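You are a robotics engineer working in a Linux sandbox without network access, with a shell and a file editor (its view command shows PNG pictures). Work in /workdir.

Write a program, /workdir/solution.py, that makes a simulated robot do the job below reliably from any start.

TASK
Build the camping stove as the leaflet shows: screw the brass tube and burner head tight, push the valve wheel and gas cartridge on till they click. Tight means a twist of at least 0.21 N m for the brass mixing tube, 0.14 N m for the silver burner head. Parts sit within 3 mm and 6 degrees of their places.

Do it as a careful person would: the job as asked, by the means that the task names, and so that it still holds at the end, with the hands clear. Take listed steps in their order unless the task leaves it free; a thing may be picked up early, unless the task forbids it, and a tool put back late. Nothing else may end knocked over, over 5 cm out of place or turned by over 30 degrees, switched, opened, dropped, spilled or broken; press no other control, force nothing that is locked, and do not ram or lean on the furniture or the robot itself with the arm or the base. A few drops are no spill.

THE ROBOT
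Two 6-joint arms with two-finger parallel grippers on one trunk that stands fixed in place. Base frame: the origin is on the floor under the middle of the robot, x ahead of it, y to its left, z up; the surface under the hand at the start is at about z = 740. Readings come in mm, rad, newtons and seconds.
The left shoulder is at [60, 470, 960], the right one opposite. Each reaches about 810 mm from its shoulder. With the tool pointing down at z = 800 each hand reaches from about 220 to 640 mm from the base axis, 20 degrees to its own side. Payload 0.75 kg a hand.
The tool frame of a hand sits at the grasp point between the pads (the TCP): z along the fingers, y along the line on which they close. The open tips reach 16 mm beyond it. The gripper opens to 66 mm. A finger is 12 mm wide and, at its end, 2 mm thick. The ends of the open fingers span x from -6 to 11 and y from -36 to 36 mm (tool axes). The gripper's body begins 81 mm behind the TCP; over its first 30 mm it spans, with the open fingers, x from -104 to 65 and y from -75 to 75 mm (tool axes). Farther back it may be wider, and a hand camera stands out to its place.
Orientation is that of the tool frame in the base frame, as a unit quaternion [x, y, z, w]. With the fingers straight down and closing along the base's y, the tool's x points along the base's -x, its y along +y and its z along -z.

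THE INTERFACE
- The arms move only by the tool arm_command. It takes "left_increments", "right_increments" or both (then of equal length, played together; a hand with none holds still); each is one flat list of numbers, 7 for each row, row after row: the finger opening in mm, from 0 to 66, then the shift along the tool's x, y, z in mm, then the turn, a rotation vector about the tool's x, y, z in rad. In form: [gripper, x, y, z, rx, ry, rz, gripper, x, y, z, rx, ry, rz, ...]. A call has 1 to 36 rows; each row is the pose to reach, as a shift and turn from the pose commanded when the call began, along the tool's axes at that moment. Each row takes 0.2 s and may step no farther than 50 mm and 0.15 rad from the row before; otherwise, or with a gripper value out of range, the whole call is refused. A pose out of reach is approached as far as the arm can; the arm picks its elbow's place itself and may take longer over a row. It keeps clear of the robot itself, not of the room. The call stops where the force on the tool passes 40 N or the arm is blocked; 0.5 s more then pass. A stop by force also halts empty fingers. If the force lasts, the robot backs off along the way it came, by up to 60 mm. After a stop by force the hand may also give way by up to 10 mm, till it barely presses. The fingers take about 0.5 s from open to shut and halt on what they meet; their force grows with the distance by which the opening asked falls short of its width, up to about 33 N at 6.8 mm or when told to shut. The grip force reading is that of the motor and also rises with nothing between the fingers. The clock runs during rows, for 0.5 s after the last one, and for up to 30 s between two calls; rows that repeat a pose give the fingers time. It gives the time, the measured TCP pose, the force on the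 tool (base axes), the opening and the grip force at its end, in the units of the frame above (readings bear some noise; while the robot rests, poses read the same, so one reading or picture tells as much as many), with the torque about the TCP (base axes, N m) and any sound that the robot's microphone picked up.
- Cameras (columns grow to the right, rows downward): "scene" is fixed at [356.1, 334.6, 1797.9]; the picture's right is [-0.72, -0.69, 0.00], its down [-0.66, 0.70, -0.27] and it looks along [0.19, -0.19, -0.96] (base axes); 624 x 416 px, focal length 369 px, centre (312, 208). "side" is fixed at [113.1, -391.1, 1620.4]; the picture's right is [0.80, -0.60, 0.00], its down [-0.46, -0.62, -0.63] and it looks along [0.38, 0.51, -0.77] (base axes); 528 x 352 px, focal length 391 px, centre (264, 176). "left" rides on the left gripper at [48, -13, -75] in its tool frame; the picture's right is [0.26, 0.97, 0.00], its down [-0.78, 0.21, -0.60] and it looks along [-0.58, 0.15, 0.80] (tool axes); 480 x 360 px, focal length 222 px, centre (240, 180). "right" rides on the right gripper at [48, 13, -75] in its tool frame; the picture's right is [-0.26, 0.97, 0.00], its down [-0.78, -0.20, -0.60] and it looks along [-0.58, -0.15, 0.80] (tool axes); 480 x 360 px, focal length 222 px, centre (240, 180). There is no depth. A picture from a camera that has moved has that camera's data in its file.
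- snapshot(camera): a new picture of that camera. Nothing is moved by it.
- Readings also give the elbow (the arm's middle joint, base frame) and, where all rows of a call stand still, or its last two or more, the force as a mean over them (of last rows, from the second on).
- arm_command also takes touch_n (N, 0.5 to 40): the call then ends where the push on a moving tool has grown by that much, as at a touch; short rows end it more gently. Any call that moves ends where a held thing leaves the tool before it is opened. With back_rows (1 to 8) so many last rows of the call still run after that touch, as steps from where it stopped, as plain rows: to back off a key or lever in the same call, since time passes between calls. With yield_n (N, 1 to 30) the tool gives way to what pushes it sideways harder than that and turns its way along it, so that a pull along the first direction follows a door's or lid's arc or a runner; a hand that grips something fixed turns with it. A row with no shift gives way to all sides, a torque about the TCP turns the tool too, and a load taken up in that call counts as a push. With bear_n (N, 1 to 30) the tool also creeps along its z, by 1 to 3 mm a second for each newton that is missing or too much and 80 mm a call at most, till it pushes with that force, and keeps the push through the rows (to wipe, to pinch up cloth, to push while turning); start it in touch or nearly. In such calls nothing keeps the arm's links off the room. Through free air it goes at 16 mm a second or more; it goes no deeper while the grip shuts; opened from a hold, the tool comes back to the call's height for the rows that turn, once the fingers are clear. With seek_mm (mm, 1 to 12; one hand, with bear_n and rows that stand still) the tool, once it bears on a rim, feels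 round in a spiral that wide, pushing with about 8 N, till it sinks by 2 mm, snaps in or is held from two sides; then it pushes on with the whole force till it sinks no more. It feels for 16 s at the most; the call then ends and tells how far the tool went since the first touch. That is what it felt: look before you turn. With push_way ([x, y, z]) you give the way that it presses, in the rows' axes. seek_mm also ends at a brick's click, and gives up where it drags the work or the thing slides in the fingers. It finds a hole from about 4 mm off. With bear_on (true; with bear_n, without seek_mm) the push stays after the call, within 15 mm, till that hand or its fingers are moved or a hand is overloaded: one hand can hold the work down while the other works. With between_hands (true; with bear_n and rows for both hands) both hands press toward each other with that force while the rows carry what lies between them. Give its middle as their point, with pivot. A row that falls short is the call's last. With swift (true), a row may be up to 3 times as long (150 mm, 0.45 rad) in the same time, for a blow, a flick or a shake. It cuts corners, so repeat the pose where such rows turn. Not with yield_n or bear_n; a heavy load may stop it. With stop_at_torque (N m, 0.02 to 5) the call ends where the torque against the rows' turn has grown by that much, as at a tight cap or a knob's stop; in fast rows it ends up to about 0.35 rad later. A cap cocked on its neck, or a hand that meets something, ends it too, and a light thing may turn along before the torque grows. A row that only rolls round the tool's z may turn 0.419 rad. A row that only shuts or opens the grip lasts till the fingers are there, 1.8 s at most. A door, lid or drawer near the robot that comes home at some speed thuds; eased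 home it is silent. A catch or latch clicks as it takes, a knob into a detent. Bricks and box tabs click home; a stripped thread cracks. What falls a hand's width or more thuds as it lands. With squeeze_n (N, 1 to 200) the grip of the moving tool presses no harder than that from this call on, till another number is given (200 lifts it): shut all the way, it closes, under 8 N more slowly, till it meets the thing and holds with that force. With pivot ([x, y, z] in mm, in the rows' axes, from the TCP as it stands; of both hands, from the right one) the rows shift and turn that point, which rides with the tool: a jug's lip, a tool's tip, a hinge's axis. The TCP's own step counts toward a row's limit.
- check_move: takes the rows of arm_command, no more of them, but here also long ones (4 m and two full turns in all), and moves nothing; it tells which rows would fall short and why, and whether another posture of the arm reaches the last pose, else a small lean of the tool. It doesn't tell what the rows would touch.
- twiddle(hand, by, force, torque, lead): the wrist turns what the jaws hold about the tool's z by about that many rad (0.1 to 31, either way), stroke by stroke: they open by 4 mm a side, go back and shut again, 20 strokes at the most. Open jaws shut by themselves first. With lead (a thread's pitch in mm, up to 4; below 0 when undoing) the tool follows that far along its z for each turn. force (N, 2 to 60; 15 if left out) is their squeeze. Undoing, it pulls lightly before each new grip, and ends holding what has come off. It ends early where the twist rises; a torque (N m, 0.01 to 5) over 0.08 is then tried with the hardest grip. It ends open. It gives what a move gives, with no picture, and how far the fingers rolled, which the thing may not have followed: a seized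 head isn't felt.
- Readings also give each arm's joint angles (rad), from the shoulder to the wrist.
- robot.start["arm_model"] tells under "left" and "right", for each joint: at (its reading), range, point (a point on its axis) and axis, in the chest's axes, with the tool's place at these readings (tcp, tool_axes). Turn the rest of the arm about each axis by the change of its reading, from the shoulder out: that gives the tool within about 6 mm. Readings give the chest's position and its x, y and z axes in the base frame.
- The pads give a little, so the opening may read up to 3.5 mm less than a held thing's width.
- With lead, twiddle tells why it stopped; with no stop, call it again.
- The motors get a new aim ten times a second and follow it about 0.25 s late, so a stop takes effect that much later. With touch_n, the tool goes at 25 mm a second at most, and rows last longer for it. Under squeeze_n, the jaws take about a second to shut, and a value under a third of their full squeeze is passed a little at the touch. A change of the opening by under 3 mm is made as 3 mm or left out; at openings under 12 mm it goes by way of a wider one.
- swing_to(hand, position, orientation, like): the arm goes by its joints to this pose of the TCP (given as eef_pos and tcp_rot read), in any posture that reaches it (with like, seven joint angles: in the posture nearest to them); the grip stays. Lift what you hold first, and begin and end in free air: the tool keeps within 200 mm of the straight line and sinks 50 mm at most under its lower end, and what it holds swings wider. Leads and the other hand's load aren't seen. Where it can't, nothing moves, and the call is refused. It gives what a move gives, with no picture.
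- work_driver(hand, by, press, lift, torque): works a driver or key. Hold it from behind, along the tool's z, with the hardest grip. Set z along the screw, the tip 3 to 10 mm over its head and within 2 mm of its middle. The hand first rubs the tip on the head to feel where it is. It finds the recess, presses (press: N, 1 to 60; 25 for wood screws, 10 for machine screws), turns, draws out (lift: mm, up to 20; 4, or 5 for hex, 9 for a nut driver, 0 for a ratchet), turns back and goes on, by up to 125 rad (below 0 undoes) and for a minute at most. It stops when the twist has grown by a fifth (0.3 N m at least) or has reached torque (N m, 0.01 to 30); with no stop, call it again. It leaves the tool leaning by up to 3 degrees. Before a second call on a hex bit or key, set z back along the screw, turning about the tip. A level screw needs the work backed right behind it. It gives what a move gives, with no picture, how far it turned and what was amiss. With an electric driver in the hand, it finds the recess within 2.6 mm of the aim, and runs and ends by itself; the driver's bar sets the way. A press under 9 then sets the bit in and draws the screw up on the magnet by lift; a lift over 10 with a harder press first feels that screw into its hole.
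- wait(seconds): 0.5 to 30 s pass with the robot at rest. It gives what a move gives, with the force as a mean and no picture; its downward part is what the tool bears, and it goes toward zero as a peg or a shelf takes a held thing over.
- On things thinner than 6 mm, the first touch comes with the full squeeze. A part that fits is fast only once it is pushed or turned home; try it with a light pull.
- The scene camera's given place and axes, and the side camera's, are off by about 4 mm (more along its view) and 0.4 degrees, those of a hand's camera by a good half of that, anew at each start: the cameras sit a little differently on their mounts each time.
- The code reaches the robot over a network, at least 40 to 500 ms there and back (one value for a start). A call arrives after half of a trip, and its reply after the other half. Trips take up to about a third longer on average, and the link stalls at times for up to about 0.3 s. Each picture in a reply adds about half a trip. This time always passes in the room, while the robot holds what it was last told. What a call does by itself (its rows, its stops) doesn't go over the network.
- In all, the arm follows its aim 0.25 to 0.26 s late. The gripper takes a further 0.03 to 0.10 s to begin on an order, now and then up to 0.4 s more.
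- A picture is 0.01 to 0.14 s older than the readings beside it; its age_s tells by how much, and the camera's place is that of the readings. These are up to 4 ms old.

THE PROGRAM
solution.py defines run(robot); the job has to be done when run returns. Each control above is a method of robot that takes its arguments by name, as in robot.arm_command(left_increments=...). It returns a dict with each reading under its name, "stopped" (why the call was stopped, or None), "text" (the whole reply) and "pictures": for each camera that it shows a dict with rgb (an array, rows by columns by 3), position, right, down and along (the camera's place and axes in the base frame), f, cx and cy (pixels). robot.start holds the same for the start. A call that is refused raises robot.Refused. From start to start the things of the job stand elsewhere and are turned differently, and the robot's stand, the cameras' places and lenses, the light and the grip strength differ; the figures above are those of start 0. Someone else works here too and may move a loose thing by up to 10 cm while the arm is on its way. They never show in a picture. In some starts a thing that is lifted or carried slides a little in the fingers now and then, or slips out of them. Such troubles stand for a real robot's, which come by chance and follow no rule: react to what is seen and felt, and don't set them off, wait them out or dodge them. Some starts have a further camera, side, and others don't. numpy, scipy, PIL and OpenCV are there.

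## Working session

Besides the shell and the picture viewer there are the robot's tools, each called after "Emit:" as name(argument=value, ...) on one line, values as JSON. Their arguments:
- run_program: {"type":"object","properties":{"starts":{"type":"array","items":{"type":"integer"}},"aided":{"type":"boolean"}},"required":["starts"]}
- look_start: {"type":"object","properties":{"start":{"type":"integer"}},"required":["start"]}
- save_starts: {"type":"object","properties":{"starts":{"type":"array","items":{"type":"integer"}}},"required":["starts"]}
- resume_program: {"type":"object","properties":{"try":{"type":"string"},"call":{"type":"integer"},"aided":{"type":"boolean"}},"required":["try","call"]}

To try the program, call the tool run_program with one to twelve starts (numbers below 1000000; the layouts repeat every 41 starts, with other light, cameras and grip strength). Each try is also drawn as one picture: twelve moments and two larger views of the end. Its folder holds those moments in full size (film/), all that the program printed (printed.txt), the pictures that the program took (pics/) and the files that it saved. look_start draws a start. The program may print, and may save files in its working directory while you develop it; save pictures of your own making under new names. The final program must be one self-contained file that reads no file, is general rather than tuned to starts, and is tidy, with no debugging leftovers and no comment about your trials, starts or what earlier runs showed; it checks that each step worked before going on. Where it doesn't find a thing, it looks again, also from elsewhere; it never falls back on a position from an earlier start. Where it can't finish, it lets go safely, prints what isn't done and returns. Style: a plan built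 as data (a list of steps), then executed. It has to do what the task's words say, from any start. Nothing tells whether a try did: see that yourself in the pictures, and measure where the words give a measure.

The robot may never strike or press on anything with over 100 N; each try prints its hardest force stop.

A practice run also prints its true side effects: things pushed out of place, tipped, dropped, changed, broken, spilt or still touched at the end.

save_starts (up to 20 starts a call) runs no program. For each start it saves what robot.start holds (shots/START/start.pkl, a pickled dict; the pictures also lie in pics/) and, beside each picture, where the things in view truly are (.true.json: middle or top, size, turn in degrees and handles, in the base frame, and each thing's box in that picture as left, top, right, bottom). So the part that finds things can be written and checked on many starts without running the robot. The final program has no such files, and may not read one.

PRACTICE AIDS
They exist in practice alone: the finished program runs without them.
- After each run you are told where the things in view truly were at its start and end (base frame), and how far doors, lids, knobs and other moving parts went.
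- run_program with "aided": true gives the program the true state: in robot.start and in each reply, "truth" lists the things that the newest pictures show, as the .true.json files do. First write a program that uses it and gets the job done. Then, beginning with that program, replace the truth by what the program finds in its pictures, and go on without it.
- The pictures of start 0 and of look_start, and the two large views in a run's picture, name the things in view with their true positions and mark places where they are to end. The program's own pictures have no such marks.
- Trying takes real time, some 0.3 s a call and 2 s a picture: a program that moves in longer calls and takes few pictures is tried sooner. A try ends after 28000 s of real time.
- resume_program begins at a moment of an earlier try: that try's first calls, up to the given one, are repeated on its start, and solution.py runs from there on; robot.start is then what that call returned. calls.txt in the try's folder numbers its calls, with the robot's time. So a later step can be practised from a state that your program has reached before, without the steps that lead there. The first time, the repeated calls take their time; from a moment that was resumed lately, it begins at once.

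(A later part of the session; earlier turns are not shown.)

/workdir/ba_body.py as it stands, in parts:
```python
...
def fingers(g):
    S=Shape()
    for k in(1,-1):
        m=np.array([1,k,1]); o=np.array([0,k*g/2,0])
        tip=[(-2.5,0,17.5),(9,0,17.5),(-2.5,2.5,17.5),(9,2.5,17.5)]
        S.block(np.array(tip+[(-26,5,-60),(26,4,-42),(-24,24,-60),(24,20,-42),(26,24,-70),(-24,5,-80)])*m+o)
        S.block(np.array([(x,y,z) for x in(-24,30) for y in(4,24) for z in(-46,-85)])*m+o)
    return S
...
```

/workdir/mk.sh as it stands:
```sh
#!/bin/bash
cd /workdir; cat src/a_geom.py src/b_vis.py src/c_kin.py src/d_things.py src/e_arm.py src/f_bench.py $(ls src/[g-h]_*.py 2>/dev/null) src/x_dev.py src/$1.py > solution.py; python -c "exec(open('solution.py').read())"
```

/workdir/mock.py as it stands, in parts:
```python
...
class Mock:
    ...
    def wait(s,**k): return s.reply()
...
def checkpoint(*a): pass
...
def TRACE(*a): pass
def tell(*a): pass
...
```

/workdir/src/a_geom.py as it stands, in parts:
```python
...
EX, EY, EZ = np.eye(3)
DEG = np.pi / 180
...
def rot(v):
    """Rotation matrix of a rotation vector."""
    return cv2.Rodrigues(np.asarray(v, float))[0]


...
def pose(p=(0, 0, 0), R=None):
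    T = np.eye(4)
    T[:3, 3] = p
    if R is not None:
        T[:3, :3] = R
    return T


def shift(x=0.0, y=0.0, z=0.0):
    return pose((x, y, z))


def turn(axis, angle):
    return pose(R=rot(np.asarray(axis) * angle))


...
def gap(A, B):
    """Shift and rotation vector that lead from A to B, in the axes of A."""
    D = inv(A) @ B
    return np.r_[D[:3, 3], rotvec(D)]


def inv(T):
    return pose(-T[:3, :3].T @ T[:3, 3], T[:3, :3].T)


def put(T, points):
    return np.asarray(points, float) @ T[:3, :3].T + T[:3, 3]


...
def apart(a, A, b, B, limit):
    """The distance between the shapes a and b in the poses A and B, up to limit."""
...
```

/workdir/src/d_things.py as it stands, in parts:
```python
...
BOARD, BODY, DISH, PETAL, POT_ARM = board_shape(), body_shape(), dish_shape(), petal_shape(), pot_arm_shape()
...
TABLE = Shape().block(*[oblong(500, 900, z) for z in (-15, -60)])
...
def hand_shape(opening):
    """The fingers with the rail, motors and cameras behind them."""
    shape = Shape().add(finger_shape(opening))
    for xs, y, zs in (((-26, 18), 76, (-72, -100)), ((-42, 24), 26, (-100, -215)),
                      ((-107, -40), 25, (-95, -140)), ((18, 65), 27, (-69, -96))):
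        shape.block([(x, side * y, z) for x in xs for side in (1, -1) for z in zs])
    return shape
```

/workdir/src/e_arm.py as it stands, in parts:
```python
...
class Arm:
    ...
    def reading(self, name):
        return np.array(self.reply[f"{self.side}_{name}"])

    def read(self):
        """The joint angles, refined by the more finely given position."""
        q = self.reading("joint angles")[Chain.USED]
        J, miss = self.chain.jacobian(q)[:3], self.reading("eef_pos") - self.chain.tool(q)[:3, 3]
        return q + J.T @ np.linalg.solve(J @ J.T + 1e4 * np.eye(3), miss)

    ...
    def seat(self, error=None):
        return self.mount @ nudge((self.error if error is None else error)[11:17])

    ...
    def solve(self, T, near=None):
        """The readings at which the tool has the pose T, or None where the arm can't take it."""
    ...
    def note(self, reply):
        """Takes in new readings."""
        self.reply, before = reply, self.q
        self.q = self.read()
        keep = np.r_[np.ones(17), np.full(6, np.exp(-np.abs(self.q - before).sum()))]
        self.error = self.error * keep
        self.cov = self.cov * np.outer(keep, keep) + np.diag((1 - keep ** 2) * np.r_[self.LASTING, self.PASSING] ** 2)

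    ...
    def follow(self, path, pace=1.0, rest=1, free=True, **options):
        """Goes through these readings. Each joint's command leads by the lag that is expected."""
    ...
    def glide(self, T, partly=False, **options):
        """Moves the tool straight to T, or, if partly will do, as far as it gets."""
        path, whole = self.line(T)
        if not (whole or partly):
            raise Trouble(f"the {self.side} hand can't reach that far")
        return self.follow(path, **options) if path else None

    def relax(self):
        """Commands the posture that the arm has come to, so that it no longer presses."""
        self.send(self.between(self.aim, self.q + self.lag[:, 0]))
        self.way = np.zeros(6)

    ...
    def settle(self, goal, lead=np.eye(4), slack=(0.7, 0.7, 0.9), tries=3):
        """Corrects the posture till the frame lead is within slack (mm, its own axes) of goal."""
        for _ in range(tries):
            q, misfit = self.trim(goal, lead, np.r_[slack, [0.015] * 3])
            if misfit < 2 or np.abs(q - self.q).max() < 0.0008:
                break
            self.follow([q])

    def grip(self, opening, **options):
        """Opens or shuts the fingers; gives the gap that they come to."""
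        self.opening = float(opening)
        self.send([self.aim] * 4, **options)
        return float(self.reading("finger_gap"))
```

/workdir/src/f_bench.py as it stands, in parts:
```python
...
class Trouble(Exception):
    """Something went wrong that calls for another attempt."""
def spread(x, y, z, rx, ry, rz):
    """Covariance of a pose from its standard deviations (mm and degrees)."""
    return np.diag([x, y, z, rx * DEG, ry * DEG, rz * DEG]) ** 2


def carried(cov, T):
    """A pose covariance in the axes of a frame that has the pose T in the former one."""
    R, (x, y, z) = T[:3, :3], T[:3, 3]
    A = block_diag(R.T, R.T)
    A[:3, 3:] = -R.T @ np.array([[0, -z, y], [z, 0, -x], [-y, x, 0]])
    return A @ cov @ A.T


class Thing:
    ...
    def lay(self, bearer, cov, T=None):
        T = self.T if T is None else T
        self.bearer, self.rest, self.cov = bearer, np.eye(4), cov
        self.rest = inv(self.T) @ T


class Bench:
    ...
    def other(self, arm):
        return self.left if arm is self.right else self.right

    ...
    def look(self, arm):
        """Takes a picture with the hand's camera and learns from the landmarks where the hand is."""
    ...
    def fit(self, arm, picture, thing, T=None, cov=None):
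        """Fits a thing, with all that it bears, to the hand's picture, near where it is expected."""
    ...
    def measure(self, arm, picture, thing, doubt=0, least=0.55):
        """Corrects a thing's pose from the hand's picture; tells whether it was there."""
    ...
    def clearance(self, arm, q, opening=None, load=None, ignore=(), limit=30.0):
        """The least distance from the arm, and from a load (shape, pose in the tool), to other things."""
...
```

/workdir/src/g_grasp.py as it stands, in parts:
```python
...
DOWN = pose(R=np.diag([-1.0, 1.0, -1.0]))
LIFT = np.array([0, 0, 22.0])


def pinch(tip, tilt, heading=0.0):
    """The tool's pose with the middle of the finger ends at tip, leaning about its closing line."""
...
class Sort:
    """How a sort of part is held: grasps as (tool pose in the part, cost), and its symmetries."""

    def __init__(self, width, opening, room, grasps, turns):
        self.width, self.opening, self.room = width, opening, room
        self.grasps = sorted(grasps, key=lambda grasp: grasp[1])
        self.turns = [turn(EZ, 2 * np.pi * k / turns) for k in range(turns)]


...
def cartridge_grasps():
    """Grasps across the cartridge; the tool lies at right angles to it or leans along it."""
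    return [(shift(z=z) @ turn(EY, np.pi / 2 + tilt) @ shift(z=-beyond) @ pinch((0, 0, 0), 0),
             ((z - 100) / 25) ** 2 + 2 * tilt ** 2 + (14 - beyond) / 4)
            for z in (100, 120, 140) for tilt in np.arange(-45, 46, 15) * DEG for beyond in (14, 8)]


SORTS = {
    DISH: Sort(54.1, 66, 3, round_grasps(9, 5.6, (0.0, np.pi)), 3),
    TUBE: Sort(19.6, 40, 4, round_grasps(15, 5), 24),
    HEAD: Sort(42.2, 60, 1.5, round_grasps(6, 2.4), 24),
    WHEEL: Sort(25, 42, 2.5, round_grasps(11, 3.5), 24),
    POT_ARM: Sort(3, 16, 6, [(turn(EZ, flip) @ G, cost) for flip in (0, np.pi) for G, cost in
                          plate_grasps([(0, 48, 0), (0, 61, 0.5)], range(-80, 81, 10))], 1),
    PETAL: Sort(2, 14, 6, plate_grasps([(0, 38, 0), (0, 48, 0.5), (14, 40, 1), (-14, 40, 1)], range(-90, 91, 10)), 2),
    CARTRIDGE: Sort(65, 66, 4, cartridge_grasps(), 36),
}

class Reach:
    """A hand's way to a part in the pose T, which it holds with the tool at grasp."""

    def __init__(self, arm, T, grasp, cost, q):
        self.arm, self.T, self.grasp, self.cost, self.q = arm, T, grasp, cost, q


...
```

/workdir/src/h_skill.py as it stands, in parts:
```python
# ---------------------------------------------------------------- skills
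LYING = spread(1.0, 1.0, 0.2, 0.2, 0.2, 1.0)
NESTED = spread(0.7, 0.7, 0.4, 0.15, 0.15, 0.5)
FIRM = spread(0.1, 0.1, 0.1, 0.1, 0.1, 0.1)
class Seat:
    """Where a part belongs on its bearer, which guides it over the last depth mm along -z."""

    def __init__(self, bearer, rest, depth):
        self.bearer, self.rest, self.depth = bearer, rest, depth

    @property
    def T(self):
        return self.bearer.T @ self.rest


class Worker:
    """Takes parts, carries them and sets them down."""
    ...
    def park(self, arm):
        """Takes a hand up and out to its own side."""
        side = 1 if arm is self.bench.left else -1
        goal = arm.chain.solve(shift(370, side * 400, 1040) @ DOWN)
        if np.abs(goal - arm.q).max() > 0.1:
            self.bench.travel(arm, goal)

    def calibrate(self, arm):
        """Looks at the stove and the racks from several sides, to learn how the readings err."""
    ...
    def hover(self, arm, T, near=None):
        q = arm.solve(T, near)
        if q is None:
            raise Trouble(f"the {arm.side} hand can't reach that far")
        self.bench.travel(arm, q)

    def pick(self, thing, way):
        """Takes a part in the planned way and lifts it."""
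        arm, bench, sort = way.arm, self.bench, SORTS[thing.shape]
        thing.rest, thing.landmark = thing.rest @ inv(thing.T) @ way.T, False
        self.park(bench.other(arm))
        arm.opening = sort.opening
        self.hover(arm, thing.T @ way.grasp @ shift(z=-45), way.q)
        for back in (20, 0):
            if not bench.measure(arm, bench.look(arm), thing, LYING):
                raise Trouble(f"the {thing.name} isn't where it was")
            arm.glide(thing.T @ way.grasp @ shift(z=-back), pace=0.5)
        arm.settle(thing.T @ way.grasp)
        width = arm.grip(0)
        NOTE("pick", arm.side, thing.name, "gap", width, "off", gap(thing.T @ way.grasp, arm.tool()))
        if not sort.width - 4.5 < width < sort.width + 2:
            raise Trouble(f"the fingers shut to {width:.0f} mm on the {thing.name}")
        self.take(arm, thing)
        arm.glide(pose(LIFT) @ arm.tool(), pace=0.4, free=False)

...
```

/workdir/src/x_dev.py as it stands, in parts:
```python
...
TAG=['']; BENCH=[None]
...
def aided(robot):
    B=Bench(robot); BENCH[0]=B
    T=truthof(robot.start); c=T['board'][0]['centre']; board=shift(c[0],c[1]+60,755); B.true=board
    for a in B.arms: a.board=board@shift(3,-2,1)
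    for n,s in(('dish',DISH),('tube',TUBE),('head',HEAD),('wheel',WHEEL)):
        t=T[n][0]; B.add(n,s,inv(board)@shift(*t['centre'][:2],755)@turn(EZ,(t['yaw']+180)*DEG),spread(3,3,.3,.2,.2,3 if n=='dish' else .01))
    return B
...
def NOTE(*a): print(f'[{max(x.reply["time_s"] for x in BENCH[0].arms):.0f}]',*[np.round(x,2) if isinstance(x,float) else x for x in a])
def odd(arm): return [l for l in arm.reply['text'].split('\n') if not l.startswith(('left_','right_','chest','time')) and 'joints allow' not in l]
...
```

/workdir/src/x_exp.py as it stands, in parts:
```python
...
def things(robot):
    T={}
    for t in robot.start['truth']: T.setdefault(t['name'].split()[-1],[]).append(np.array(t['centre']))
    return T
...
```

```bash
cd /workdir
python - <<'E'
s=open('/workdir/src/g_grasp.py').read()
s=s[:s.index('class Reach:')]+'''class Way:
    """How a hand holds a part at some place: which of its like turns, the grasp and the posture."""

    def __init__(self, arm, place, turn, grasp, cost, q):
        self.arm, self.turn, self.grasp, self.cost, self.q = arm, turn, grasp, cost, q
        self.T = place @ turn


def cheapest(plans):
    """The best of some plans (cost, way, way)."""
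    return min(plans, key=lambda plan: plan[0], default=(np.inf, None, None))


class Planner:
    """Finds the hands, grasps and postures in which a part can be taken, passed on and set down."""

    def __init__(self, bench):
        self.bench = bench

    def strain(self, arm, q):
        """The cost of a posture: it grows toward the ends of the arm's reach and of its joints."""
        if q is None:
            return np.inf
        stretch = arm.chain.stretch(arm.chain.tool(q))
        room = np.minimum(q - arm.chain.low, arm.chain.high - q)[[1, 3, 4, 5]].min()
        return (max(0, stretch - 575) / 15) ** 2 + (max(0, 0.5 - room) / 0.3) ** 2 \\
            + (max(0, 0.5 - abs(q[4])) / 0.3) ** 2 + 0.03 * q[5] ** 2 + 0.2 * q[3] ** 2

    def way(self, arm, thing, place, turns, grasp, out, back=45):
        """The easiest way to hold a part at a place, in one of these turns, or None.

        out is the shift (board axes) that takes the part clear; the open hand leaves backward.
        """
        sort, bench = SORTS[thing.shape], self.bench
        ignore = (thing,) if thing.bearer is bench.other(arm) and place is thing.rest else (thing, bench.other(arm))
        postures = [(S, arm.solve(place @ S @ grasp)) for S in turns]
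        ways = [Way(arm, place, S, grasp, self.strain(arm, q), q) for S, q in postures if q is not None]
        best = None
        for way in sorted(ways, key=lambda way: way.cost):
            if best and way.cost >= best.cost:
                break
            tool = way.T @ grasp
            stops = [(tool @ shift(z=-far), sort.opening) for far in range(0, back + 1, 15)]
            stops += [(pose(out * share) @ tool, sort.width) for share in (1, 0.5) if out.any()]
            room = sort.room
            for T, opening in stops:
                q = arm.solve(T, way.q)
                inside = q is not None and np.abs(q - way.q).max() < 0.7
                room = bench.clearance(arm, q, opening, ignore=ignore, limit=room) if inside else 0
                if room < 1:
                    break
            else:
                way.cost += 4 * (1 - room / sort.room) ** 2
                best = way if not best or way.cost < best.cost else best
        return best

    def options(self, thing, place, out, arms=None):
        """For each hand and grasp the easiest way to hold a part at a place."""
        sort, ways = SORTS[thing.shape], {}
        for arm in arms or self.bench.arms:
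            for k, (grasp, cost) in enumerate(sort.grasps):
                way = self.way(arm, thing, place, sort.turns, grasp, out)
                if way:
                    way.cost += cost / 2
                    ways[arm, k] = way
        return ways

    def direct(self, takes, sets):
        """The best plan to take and set down with the same hand and grasp."""
        return cheapest((takes[key].cost + sets[key].cost, takes[key], sets[key]) for key in takes if key in sets)

    def halt(self, thing, takes, sets):
        """The best plan to stand a part on a free spot of the board, for the other hand to take it from."""
        bench, size = self.bench, np.abs(thing.shape.skin[:, 0]).max()
        others = [other for other in bench.things.values() if other is not thing and other.shape is not TABLE]
        spots = [shift(x, y) for x in np.arange(size - 155, 155 - size, 15) for y in range(-400, 120, 15)]
        spots.sort(key=lambda T: max(np.linalg.norm((arm.board @ T)[:3, 3] - arm.chain.shoulder) for arm in bench.arms))
        free = (T for T in spots if all(apart(thing.shape, T @ shift(z=12 * (other.shape is BOARD)), other.shape,
                                              other.T, 18) >= (11 if other.shape is BOARD else 18) for other in others))
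        plans = []
        for k, T in enumerate(itertools.islice(free, 0, 18, 3)):
            there = self.options(thing, T @ turn(EZ, k * 20 * DEG), LIFT)
            cost, take, set_down = self.direct(takes, there)
            plans.append((cost + self.direct(there, sets)[0], take, set_down))
        return cheapest(plans)

    def meeting(self, thing, takes, sets):
        """The best plan to hold a part out in the air, for the other hand to take it from."""
        sort = SORTS[thing.shape]
        hand, plans = hand_shape(sort.opening), []
        pairs = sorted(((a, b) for a in takes.values() for b in sets.values() if a.arm is not b.arm),
                       key=lambda pair: pair[0].cost + pair[1].cost)
        roomy = ((a, b, S) for a, b in pairs for S in sort.turns
                 if all(apart(hand, a.grasp @ shift(z=-one), hand, S @ b.grasp @ shift(z=-two), 6) >= 6
                        for one, two in ((0, 0), (0, 20), (20, 0))))
        for a, b, S in itertools.islice(roomy, 12):
            places = [inv(a.arm.board) @ shift(370, 0, 950) @ turn(EZ, heading * DEG) @ turn(EY, tilt * DEG)
                      for heading in range(0, 360, 20) for tilt in range(-60, 61, 20)]
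            for T in places:
                q = a.arm.solve(T @ a.grasp)
                cost = self.strain(a.arm, q) + self.strain(b.arm, b.arm.solve(T @ S @ b.grasp))
                for arm, tool in ((a.arm, T @ a.grasp), (b.arm, T @ S @ b.grasp)):
                    cost += 3 * max(0, tool[2, 2] + 0.4) + 3 * max(0, tool[1, 2] * np.sign(arm.chain.shoulder[1]) + 0.3)
                plans.append((a.cost + b.cost + cost, a, Way(a.arm, T, np.eye(4), a.grasp, cost, q)))
        return cheapest(plans)

    def stroke(self, thing):
        """The best plan to turn a round part: (cost, way at the start of a stroke, angle of the stroke)."""
        sort, plans = SORTS[thing.shape], []
        place, step = pose(thing.T[:3, 3]), 2 * np.pi / len(sort.turns)
        for arm, (grasp, cost) in itertools.product(self.bench.arms, sort.grasps):
            if cheapest(plans)[0] < cost + 2:
                continue
            ways = [self.way(arm, thing, place, [S], grasp, np.zeros(3), back=15) for S in sort.turns]
            for first, way in enumerate(ways):
                run = [way]
                while way and len(run) < 12:
                    after = ways[first - len(run)]
                    if not after or np.abs(after.q - run[-1].q).max() > 0.6:
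                        break
                    run.append(after)
                    angle = step * (len(run) - 1)
                    plans.append((cost + 6 / angle + max(way.cost for way in run), run[0], angle))
        return cheapest(plans)
'''
s=s.replace('''        ignore = (thing,) if thing.bearer is bench.other(arm) and place is thing.rest else (thing, bench.other(arm))
''','''        other = bench.other(arm)
        ignore = (thing,) if other.held is thing and np.allclose(place, thing.T) else (thing, other)
''')
open('/workdir/src/g_grasp.py','w').write(s)

s=open('/workdir/src/h_skill.py').read()
s=s[:s.index('    def pick(self')]+'''    # Taking and setting down.
    def pick(self, thing, way):
        """Takes a part in the planned way: from where it stands, or from the other hand."""
        arm, bench, sort = way.arm, self.bench, SORTS[thing.shape]
        giver = thing.bearer if isinstance(thing.bearer, Arm) else None
        thing.rest, thing.cov, thing.landmark = thing.rest @ way.turn, carried(thing.cov, way.turn), False
        if not giver:
            self.park(bench.other(arm))
        arm.opening = sort.opening
        self.hover(arm, thing.T @ way.grasp @ shift(z=-45), way.q)
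        for back in (20, 8, 0):
            if not bench.measure(arm, bench.look(arm), thing, PASSED if giver else sort.doubt, least=0.45):
                raise Trouble(f"the {thing.name} isn't where it was")
            arm.glide(thing.T @ way.grasp @ shift(z=-back), pace=0.5)
        arm.settle(thing.T @ way.grasp)
        width = arm.grip(0)
        NOTE("pick", arm.side, thing.name, "gap", width, "off", gap(thing.T @ way.grasp, arm.tool()) * [1, 1, 1, 57, 57, 57])
        if not sort.width - 4.5 < width < sort.width + 2:
            raise Trouble(f"the fingers shut to {width:.0f} mm on the {thing.name}")
        self.take(arm, thing)
        if giver:
            self.withdraw(giver, sort.opening)
            self.park(giver)
        else:
            arm.glide(pose(LIFT) @ arm.tool(), pace=0.4, free=False)

    def take(self, arm, thing):
        """Notes that the hand holds a part, which the fingers have centred and set straight."""
        rest = inv(arm.tool()) @ thing.T
        held = put(inv(rest), PADS) * [thing.shape in (PETAL, POT_ARM), 0, 1]
        at = put(rest, held) * [1, 0, 1]
        rest = pose(R=rot(np.cross(rest[:3, 1] * np.sign(rest[1, 1]), EY))) @ rest
        rest[:3, 3] += at - put(rest, held)
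        thing.bearer, thing.rest, arm.held = arm, rest, thing
        thing.cov = self.in_hand(thing, 0.6, 0.8)

    def in_hand(self, thing, slide, swing):
        """The doubt about a held part that may slide (mm) and swing (degrees) between the pads."""
        return carried(spread(slide, 0.2, slide, 0.3, swing, 0.3), pose(-PADS) @ thing.rest)

    def withdraw(self, arm, opening):
        """Opens the hand and backs it away."""
        arm.held = None
        arm.relax()
        arm.grip(opening)
        arm.glide(arm.tool() @ shift(z=-45), partly=True, pace=0.5, free=False)

    def let_go(self, arm, bearer, cov, T=None):
        thing = arm.held
        thing.lay(bearer, cov, T)
        self.withdraw(arm, SORTS[thing.shape].opening)

    def set_down(self, way):
        """Stands the held part on the board."""
        arm, thing = way.arm, way.arm.held
        self.hover(arm, pose(LIFT) @ way.T @ inv(thing.rest), way.q)
        self.check_hold(arm, self.bench.look(arm))
        arm.glide(shift(z=5) @ way.T @ inv(thing.rest), pace=0.5)
        for depth in (3, 6, 9):
            arm.glide(shift(z=-depth) @ way.T @ inv(thing.rest), pace=0.25, free=False)
            if thing.T[2, 3] > 2 - depth:
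                break
        NOTE("set down", thing.name, gap(way.T, thing.T))
        self.let_go(arm, None, spread(2, 2, 0.2, 0.2, 0.2, 2), pose(thing.T[:3, 3] * [1, 1, 0], way.T[:3, :3]))

    def fetch(self, thing, seat):
        """Gets a part into a hand that can bring it to its seat; gives the way to hold it there."""
        planner, flat = self.planner, thing.shape in (PETAL, POT_ARM)
        sets = planner.options(thing, seat.T, seat.T[:3, 2] * (seat.rim + 8))
        for patience in (3, np.inf):
            giver = thing.bearer if isinstance(thing.bearer, Arm) else None
            takes = planner.options(thing, thing.T, LIFT * (not giver), giver and [self.bench.other(giver)])
            if not takes or not sets:
                break
            cost, take, way = planner.direct(takes, sets)
            if cost > patience + sum(min(way.cost for way in ways.values()) for ways in (takes, sets)):
                relay, first, stop = (planner.meeting if flat else planner.halt)(thing, takes, sets)
                NOTE("relay", relay, "direct", cost)
                if relay + 1 < cost:
                    self.pick(thing, first)
                    if flat:
                        self.hover(stop.arm, stop.T @ inv(thing.rest), stop.q)
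                        self.check_hold(stop.arm, self.bench.look(stop.arm))
                    else:
                        self.set_down(stop)
                    continue
            if take:
                NOTE("direct", cost, "stretch", way.arm.chain.stretch(way.arm.chain.tool(way.q)), "tilt", np.arccos(-way.grasp[2, 2]) / DEG)
                self.pick(thing, take)
                return way
        raise Trouble(f"no hand can bring the {thing.name} to its place")

    def check_hold(self, arm, picture):
        """Sees how the held part sits in the fingers."""
        thing = arm.held
        TRACE("tight", arm, self.bench.fit(arm, picture, thing))
        self.bench.measure(arm, picture, thing, self.in_hand(thing, 1.0, 2.5), least=0.35)

    # Fitting parts together.
    def sight(self, arm, seat):
        """Looks where the stove is; gives the picture."""
        bench = self.bench
        picture = bench.look(arm)
        bench.measure(arm, picture, self.things["body"], NESTED, least=0.4)
        if seat.bearer.shape is DISH:
            bench.measure(arm, picture, seat.bearer, spread(0.2, 0.2, 0.1, 0.1, 0.1, 0.5), least=0.4)
        return picture

    def insert(self, way, seat):
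        """Lowers the held part into its seat. Where it stands on the rim, the next likeliest spot is tried."""
        arm, thing = way.arm, way.arm.held
        seat.rest = seat.rest @ way.turn
        spin = 0.12 * (len(SORTS[thing.shape].turns) > 6)

        def lower(aim, height, angle=0.0, **options):
            arm.glide(seat.T @ shift(*aim, height) @ turn(EZ, angle) @ inv(thing.rest), partly=True, **options)
            NOTE("  lower", aim, height, "->", gap(seat.T, thing.T) * [1, 1, 1, 57, 57, 57], arm.reading("wrist_force"))
            return gap(seat.T, thing.T)[:3]

        spots = np.mgrid[-4:4.1:0.25, -4:4.1:0.25].reshape(2, -1).T
        odds, aim = (1 + (spots ** 2).sum(1) / 1.5) ** -2, np.zeros(2)
        self.hover(arm, seat.T @ shift(z=seat.rim + 16) @ inv(thing.rest), way.q)
        for _ in range(12):
            self.check_hold(arm, self.sight(arm, seat))
            lower(aim, seat.rim + 8, pace=0.4)
            lower(aim, seat.rim + 4, pace=0.3)
            self.check_hold(arm, self.sight(arm, seat))
            arm.settle(seat.T @ shift(*aim, seat.rim + 3), thing.rest, slack=(0.5, 0.5, 1.5))
            for depth, angle in ((6, 0), (9, -spin), (11, spin), (13, 0)):
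                at = lower(aim, seat.rim - depth, angle, pace=0.2, free=False)
                if at[2] < seat.inside:
                    return
            odds = odds * (1 - 0.8 * np.exp(-(((spots - at[:2]) ** 2).sum(1) / 1.5) ** 2))
            aim = spots[cv2.GaussianBlur(odds.reshape(33, 33), (0, 0), 3).argmax()]
            lower(aim, seat.rim + 14, pace=0.4, free=False)
        raise Trouble(f"the {thing.name} doesn't go into its seat")

    def press(self, arm, seat, depth, **options):
        """Pushes the held part along its seat toward depth mm beyond the end; gives the height that is left."""
        thing = arm.held
        at = gap(seat.T, thing.T)
        arm.glide(seat.T @ shift(*at[:2] / 2, -depth) @ inv(thing.rest), partly=True, pace=0.2, free=False, **options)
        NOTE("  press", depth, "->", gap(seat.T, thing.T) * [1, 1, 1, 57, 57, 57], arm.reading("wrist_force"), odd(arm))
        return gap(seat.T, thing.T)[2]

    def swing(self, arm, axis, tool, start, end, **options):
        """Takes the tool round the z axis of a frame, between two angles from its pose tool."""
        q, path = arm.q, []
        for angle in np.linspace(start, end, int(abs(end - start) / 0.05) + 2)[1:]:
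            q = arm.solve(axis @ turn(EZ, angle) @ inv(axis) @ tool, q)
            if q is None:
                break
            path.append(q)
        if path:
            arm.follow(path, **options)

    def twist(self, arm):
        """The twist that the hand puts on an upright part: the torque on its last joint, less the friction."""
        along = arm.chain.tool(arm.q)[:3, 2]
        torques = [arm.reading("moment") @ along]
        while abs(torques[0]) > 0.15 and len(torques) < 4:
            arm.note(self.robot.wait(seconds=0.5))
            torques.append(arm.reading("moment") @ along)
        return (np.mean(torques) * np.sign(along[2]) - 0.04) / abs(along[2])

    def screw(self, thing, seat, goal):
        """Turns a part that stands on its thread, stroke by stroke, till the twist is goal; gives the most that it was."""
        sort, bench = SORTS[thing.shape], self.bench
        _, way, span = self.planner.stroke(thing)
        if way is None:
            raise Trouble(f"no hand can turn the {thing.name}")
        arm, most, spent = way.arm, 0.0, 0.0
        NOTE("stroke", arm.side, span, "tilt", np.arccos(-way.grasp[2, 2]) / DEG, way.q)
        self.park(bench.other(arm))
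        arm.opening = sort.opening
        self.hover(arm, way.T @ way.grasp @ shift(z=-15), way.q)
        for _ in range(int(45 / span)):
            if not bench.measure(arm, self.sight(arm, seat), thing, spread(0.2, 0.2, 1, 0.3, 0.3, 0.01), least=0.4):
                raise Trouble(f"the {thing.name} isn't on its thread")
            height, axis = gap(seat.T, thing.T)[2], pose(thing.T[:3, 3])
            tool = axis @ way.turn @ way.grasp
            arm.glide(tool, pace=0.4)
            arm.settle(tool)
            arm.grip(0)
            angle = twist = 0.0
            while angle < span and most < goal:
                step = min(0.15 if height < 1.5 and twist > 0.09 else 0.5, span - angle + 1e-6)
                self.swing(arm, axis, shift(z=-3 if height > 1.5 else -1) @ tool, -angle, -angle - step, pace=0.6, free=False)
                angle, twist = angle + step, self.twist(arm)
                NOTE("   turn", angle, "h", height, "twist", twist, "lag", (arm.aim - arm.q - arm.lag[:, 0])[5] * 1e3, gap(axis @ turn(EZ, -angle) @ inv(axis) @ tool, arm.tool())[:3], arm.reading("wrist_force"))
                if height < 1.5:
                    most, spent = max(most, twist), spent + step
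            arm.relax()
            arm.grip(sort.opening)
            tell(bench, thing.name)
            if most >= goal or spent > 14:
                break
            self.swing(arm, axis, shift(z=1) @ tool, -angle, 0)
        self.withdraw(arm, sort.opening)
        return most
'''
s=s.replace('''    """Where a part belongs on its bearer, which guides it over the last depth mm along -z."""

    def __init__(self, bearer, rest, depth):
        self.bearer, self.rest, self.depth = bearer, rest, depth
''','''    """Where a part belongs on its bearer. It meets the rim that high (mm along z), and is inside below that."""

    def __init__(self, bearer, rest, rim, inside):
        self.bearer, self.rest, self.rim, self.inside = bearer, rest, rim, inside
''').replace('''LYING = spread(1.0, 1.0, 0.2, 0.2, 0.2, 1.0)
''','''PADS = np.array([3.0, 0, 13])
PASSED = spread(1.2, 1.2, 1.2, 0.7, 1, 0.7)
''')
open('/workdir/src/h_skill.py','w').write(s)
s=open('/workdir/src/g_grasp.py').read()
s=s.replace('''LIFT = np.array([0, 0, 22.0])
''','''LIFT = np.array([0, 0, 22.0])
LYING = spread(1.0, 1.0, 0.2, 0.2, 0.2, 1.0)
RACKED = spread(0.5, 0.6, 0.2, 3, 0.5, 1.5)
''').replace('''grasps, turns):
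        self.width, self.opening, self.room = width, opening, room''','''grasps, turns, doubt=LYING):
        self.width, self.opening, self.room, self.doubt = width, opening, room, doubt''').replace('range(-80, 81, 10))], 1)','range(-80, 81, 10))], 1, RACKED)').replace('range(-90, 91, 10)), 2)','range(-90, 91, 10)), 2, RACKED)').replace('cartridge_grasps(), 36)','cartridge_grasps(), 36, spread(1, 1, 2, 0.5, 0.5, 0.01))')
s=s.replace('Sort(3, 16, 6','Sort(3, 20, 6').replace('Sort(2, 14, 6','Sort(2, 18, 6')
open('/workdir/src/g_grasp.py','w').write(s)
E
cat > src/e11.py <<'E'
def main(robot):
    B=aided(robot); L,R=B.arms; W=Worker(B); P=W.planner; T=B.things; VERB[0]=0
    W.calibrate(R); W.calibrate(L)
    body=T['body']
    for x in T.values(): x.landmark=x.name=='board'
    checkpoint(W,'cal')
    t=T['dish']; TAG[0]='dish'; S=Seat(body,shift(z=38.44)@turn(EZ,np.pi/2),10.8,2.5); way=W.fetch(t,S); arm=way.arm
    W.insert(way,S); W.press(arm,S,4); W.let_go(arm,body,LYING,S.T); B.measure(arm,W.sight(arm,S),t); tell(B,'dish','body')
    checkpoint(W,'dish')
    for name,S,h,goal in(('tube',Seat(body,shift(z=50.44),12.3,6.5),3.7,.25),('head',Seat(body,shift(z=76.4),9,6.9),5.5,.3)):
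        t=T[name]; TAG[0]=name; way=W.fetch(t,S); arm=way.arm
        W.insert(way,S); W.press(arm,S,2); W.let_go(arm,body,spread(.3,.3,1,.3,.3,.01),S.T@shift(z=h)); print('most',W.screw(t,S,goal)); t.lay(body,FIRM,S.T); tell(B,name,'body')
        checkpoint(W,name)
    t=T['wheel']; TAG[0]='wheel'; S=Seat(body,shift(0,-94.1,53),9.5,6); way=W.fetch(t,S); arm=way.arm
    checkpoint(W,'wheel',S,way); VERB[0]=1
    W.insert(way,S)
    for d in (0,5,10,15,20,25): W.press(arm,S,d); tell(B,'wheel','body')
    W.let_go(arm,body,LYING,S.T); tell(B,'wheel','body')
E
./mk.sh e11 && python mock.py 15 0 8 39 2>&1 | grep -v -e turn -e lower -e press | cut -c1-170 | tail -80
```

```text
[81] relay 0.55 direct 6.73
[94] pick right dish gap 52.6 off [-0.03  0.14 -0.01 -0.02  0.    0.01]
[107] set down dish [ 0.11 -0.04 -8.97  0.    0.   -0.  ]
[111] direct 0.51 stretch 457.47 tilt 10.0
[133] pick left dish gap 52.6 off [ 0.01 -0.05  0.    0.02  0.   -0.01]
[151] relay 0.15 direct 4.04
[167] pick right tube gap 18.1 off [-0.03 -0.05 -0.01  0.    0.   -0.  ]
[178] set down tube [ 0.03 -0.15 -8.97 -0.    0.    0.  ]
[181] direct 0.06 stretch 484.29 tilt 0.0
[205] pick left tube gap 18.1 off [ 0.   -0.01  0.    0.    0.   -0.  ]
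[220] stroke left 2.88 tilt 0.0 [ 0.74  0.58  1.5  -0.    1.06  1.52]
most 0.0
[641] direct 0.02 stretch 487.8 tilt 0.0
[653] pick left head gap 40.7 off [ 0.    0.01  0.   -0.    0.    0.  ]
[667] stroke left 2.88 tilt 0.0 [ 0.74  0.54  1.48 -0.    1.12  1.52]
most 0.0
[1080] direct 1.1 stretch 564.53 tilt 20.0
[1099] pick right wheel gap 23.5 off [-0.03 -0.42 -0.01  0.03  0.    0.04]
start 15 calls 503 pics 73 robot s 1122 cpu 15
[86] relay inf direct inf
Traceback (most recent call last):
  File "/workdir/mock.py", line 43, in <module>
    m=Mock(int(n)); t0=time.time(); run(m); print('start',n,'calls',m.calls,'pics',m.pics,'robot s',round(m.r['time_s']),'cpu',round(time.time()-t0))
                                    ~~~^^^
  File "<string>", line 1431, in run
  File "<string>", line 1462, in main
  File "<string>", line 1275, in fetch
Trouble: no hand can bring the dish to its place
```

```bash
cd /workdir; ls; ls src; wc -l src/*.py; cat src/mk.sh
```

```text
ba.py
ba_body.py
ba_dish.py
ba_finger.py
ba_plate.py
dev.py
dv.py
mk.sh
mock.py
mont.py
old
ortho.py
pics
runs
shots
solution.py
src
start0
summ.py
t.py
t2.py
t3.py
t4.py
t5.py
t6.py
t7.py
v
a_geom.py
b_vis.py
c_kin.py
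d_things.py
e10.py
e11.py
e2.py
e3.py
e4.py
e5.py
e6.py
e7.py
e8.py
e9.py
e_arm.py
explib.py
f_bench.py
g_grasp.py
h_skill.py
x_dev.py
x_exp.py
  220 src/a_geom.py
  164 src/b_vis.py
   68 src/c_kin.py
  119 src/d_things.py
    6 src/e10.py
   18 src/e11.py
   54 src/e2.py
   35 src/e3.py
   31 src/e4.py
   27 src/e5.py
   41 src/e6.py
   10 src/e7.py
   11 src/e8.py
   15 src/e9.py
  195 src/e_arm.py
   41 src/explib.py
  176 src/f_bench.py
  184 src/g_grasp.py
  258 src/h_skill.py
   71 src/x_dev.py
   49 src/x_exp.py
 1793 totalcat: src/mk.sh: No such file or directory
```

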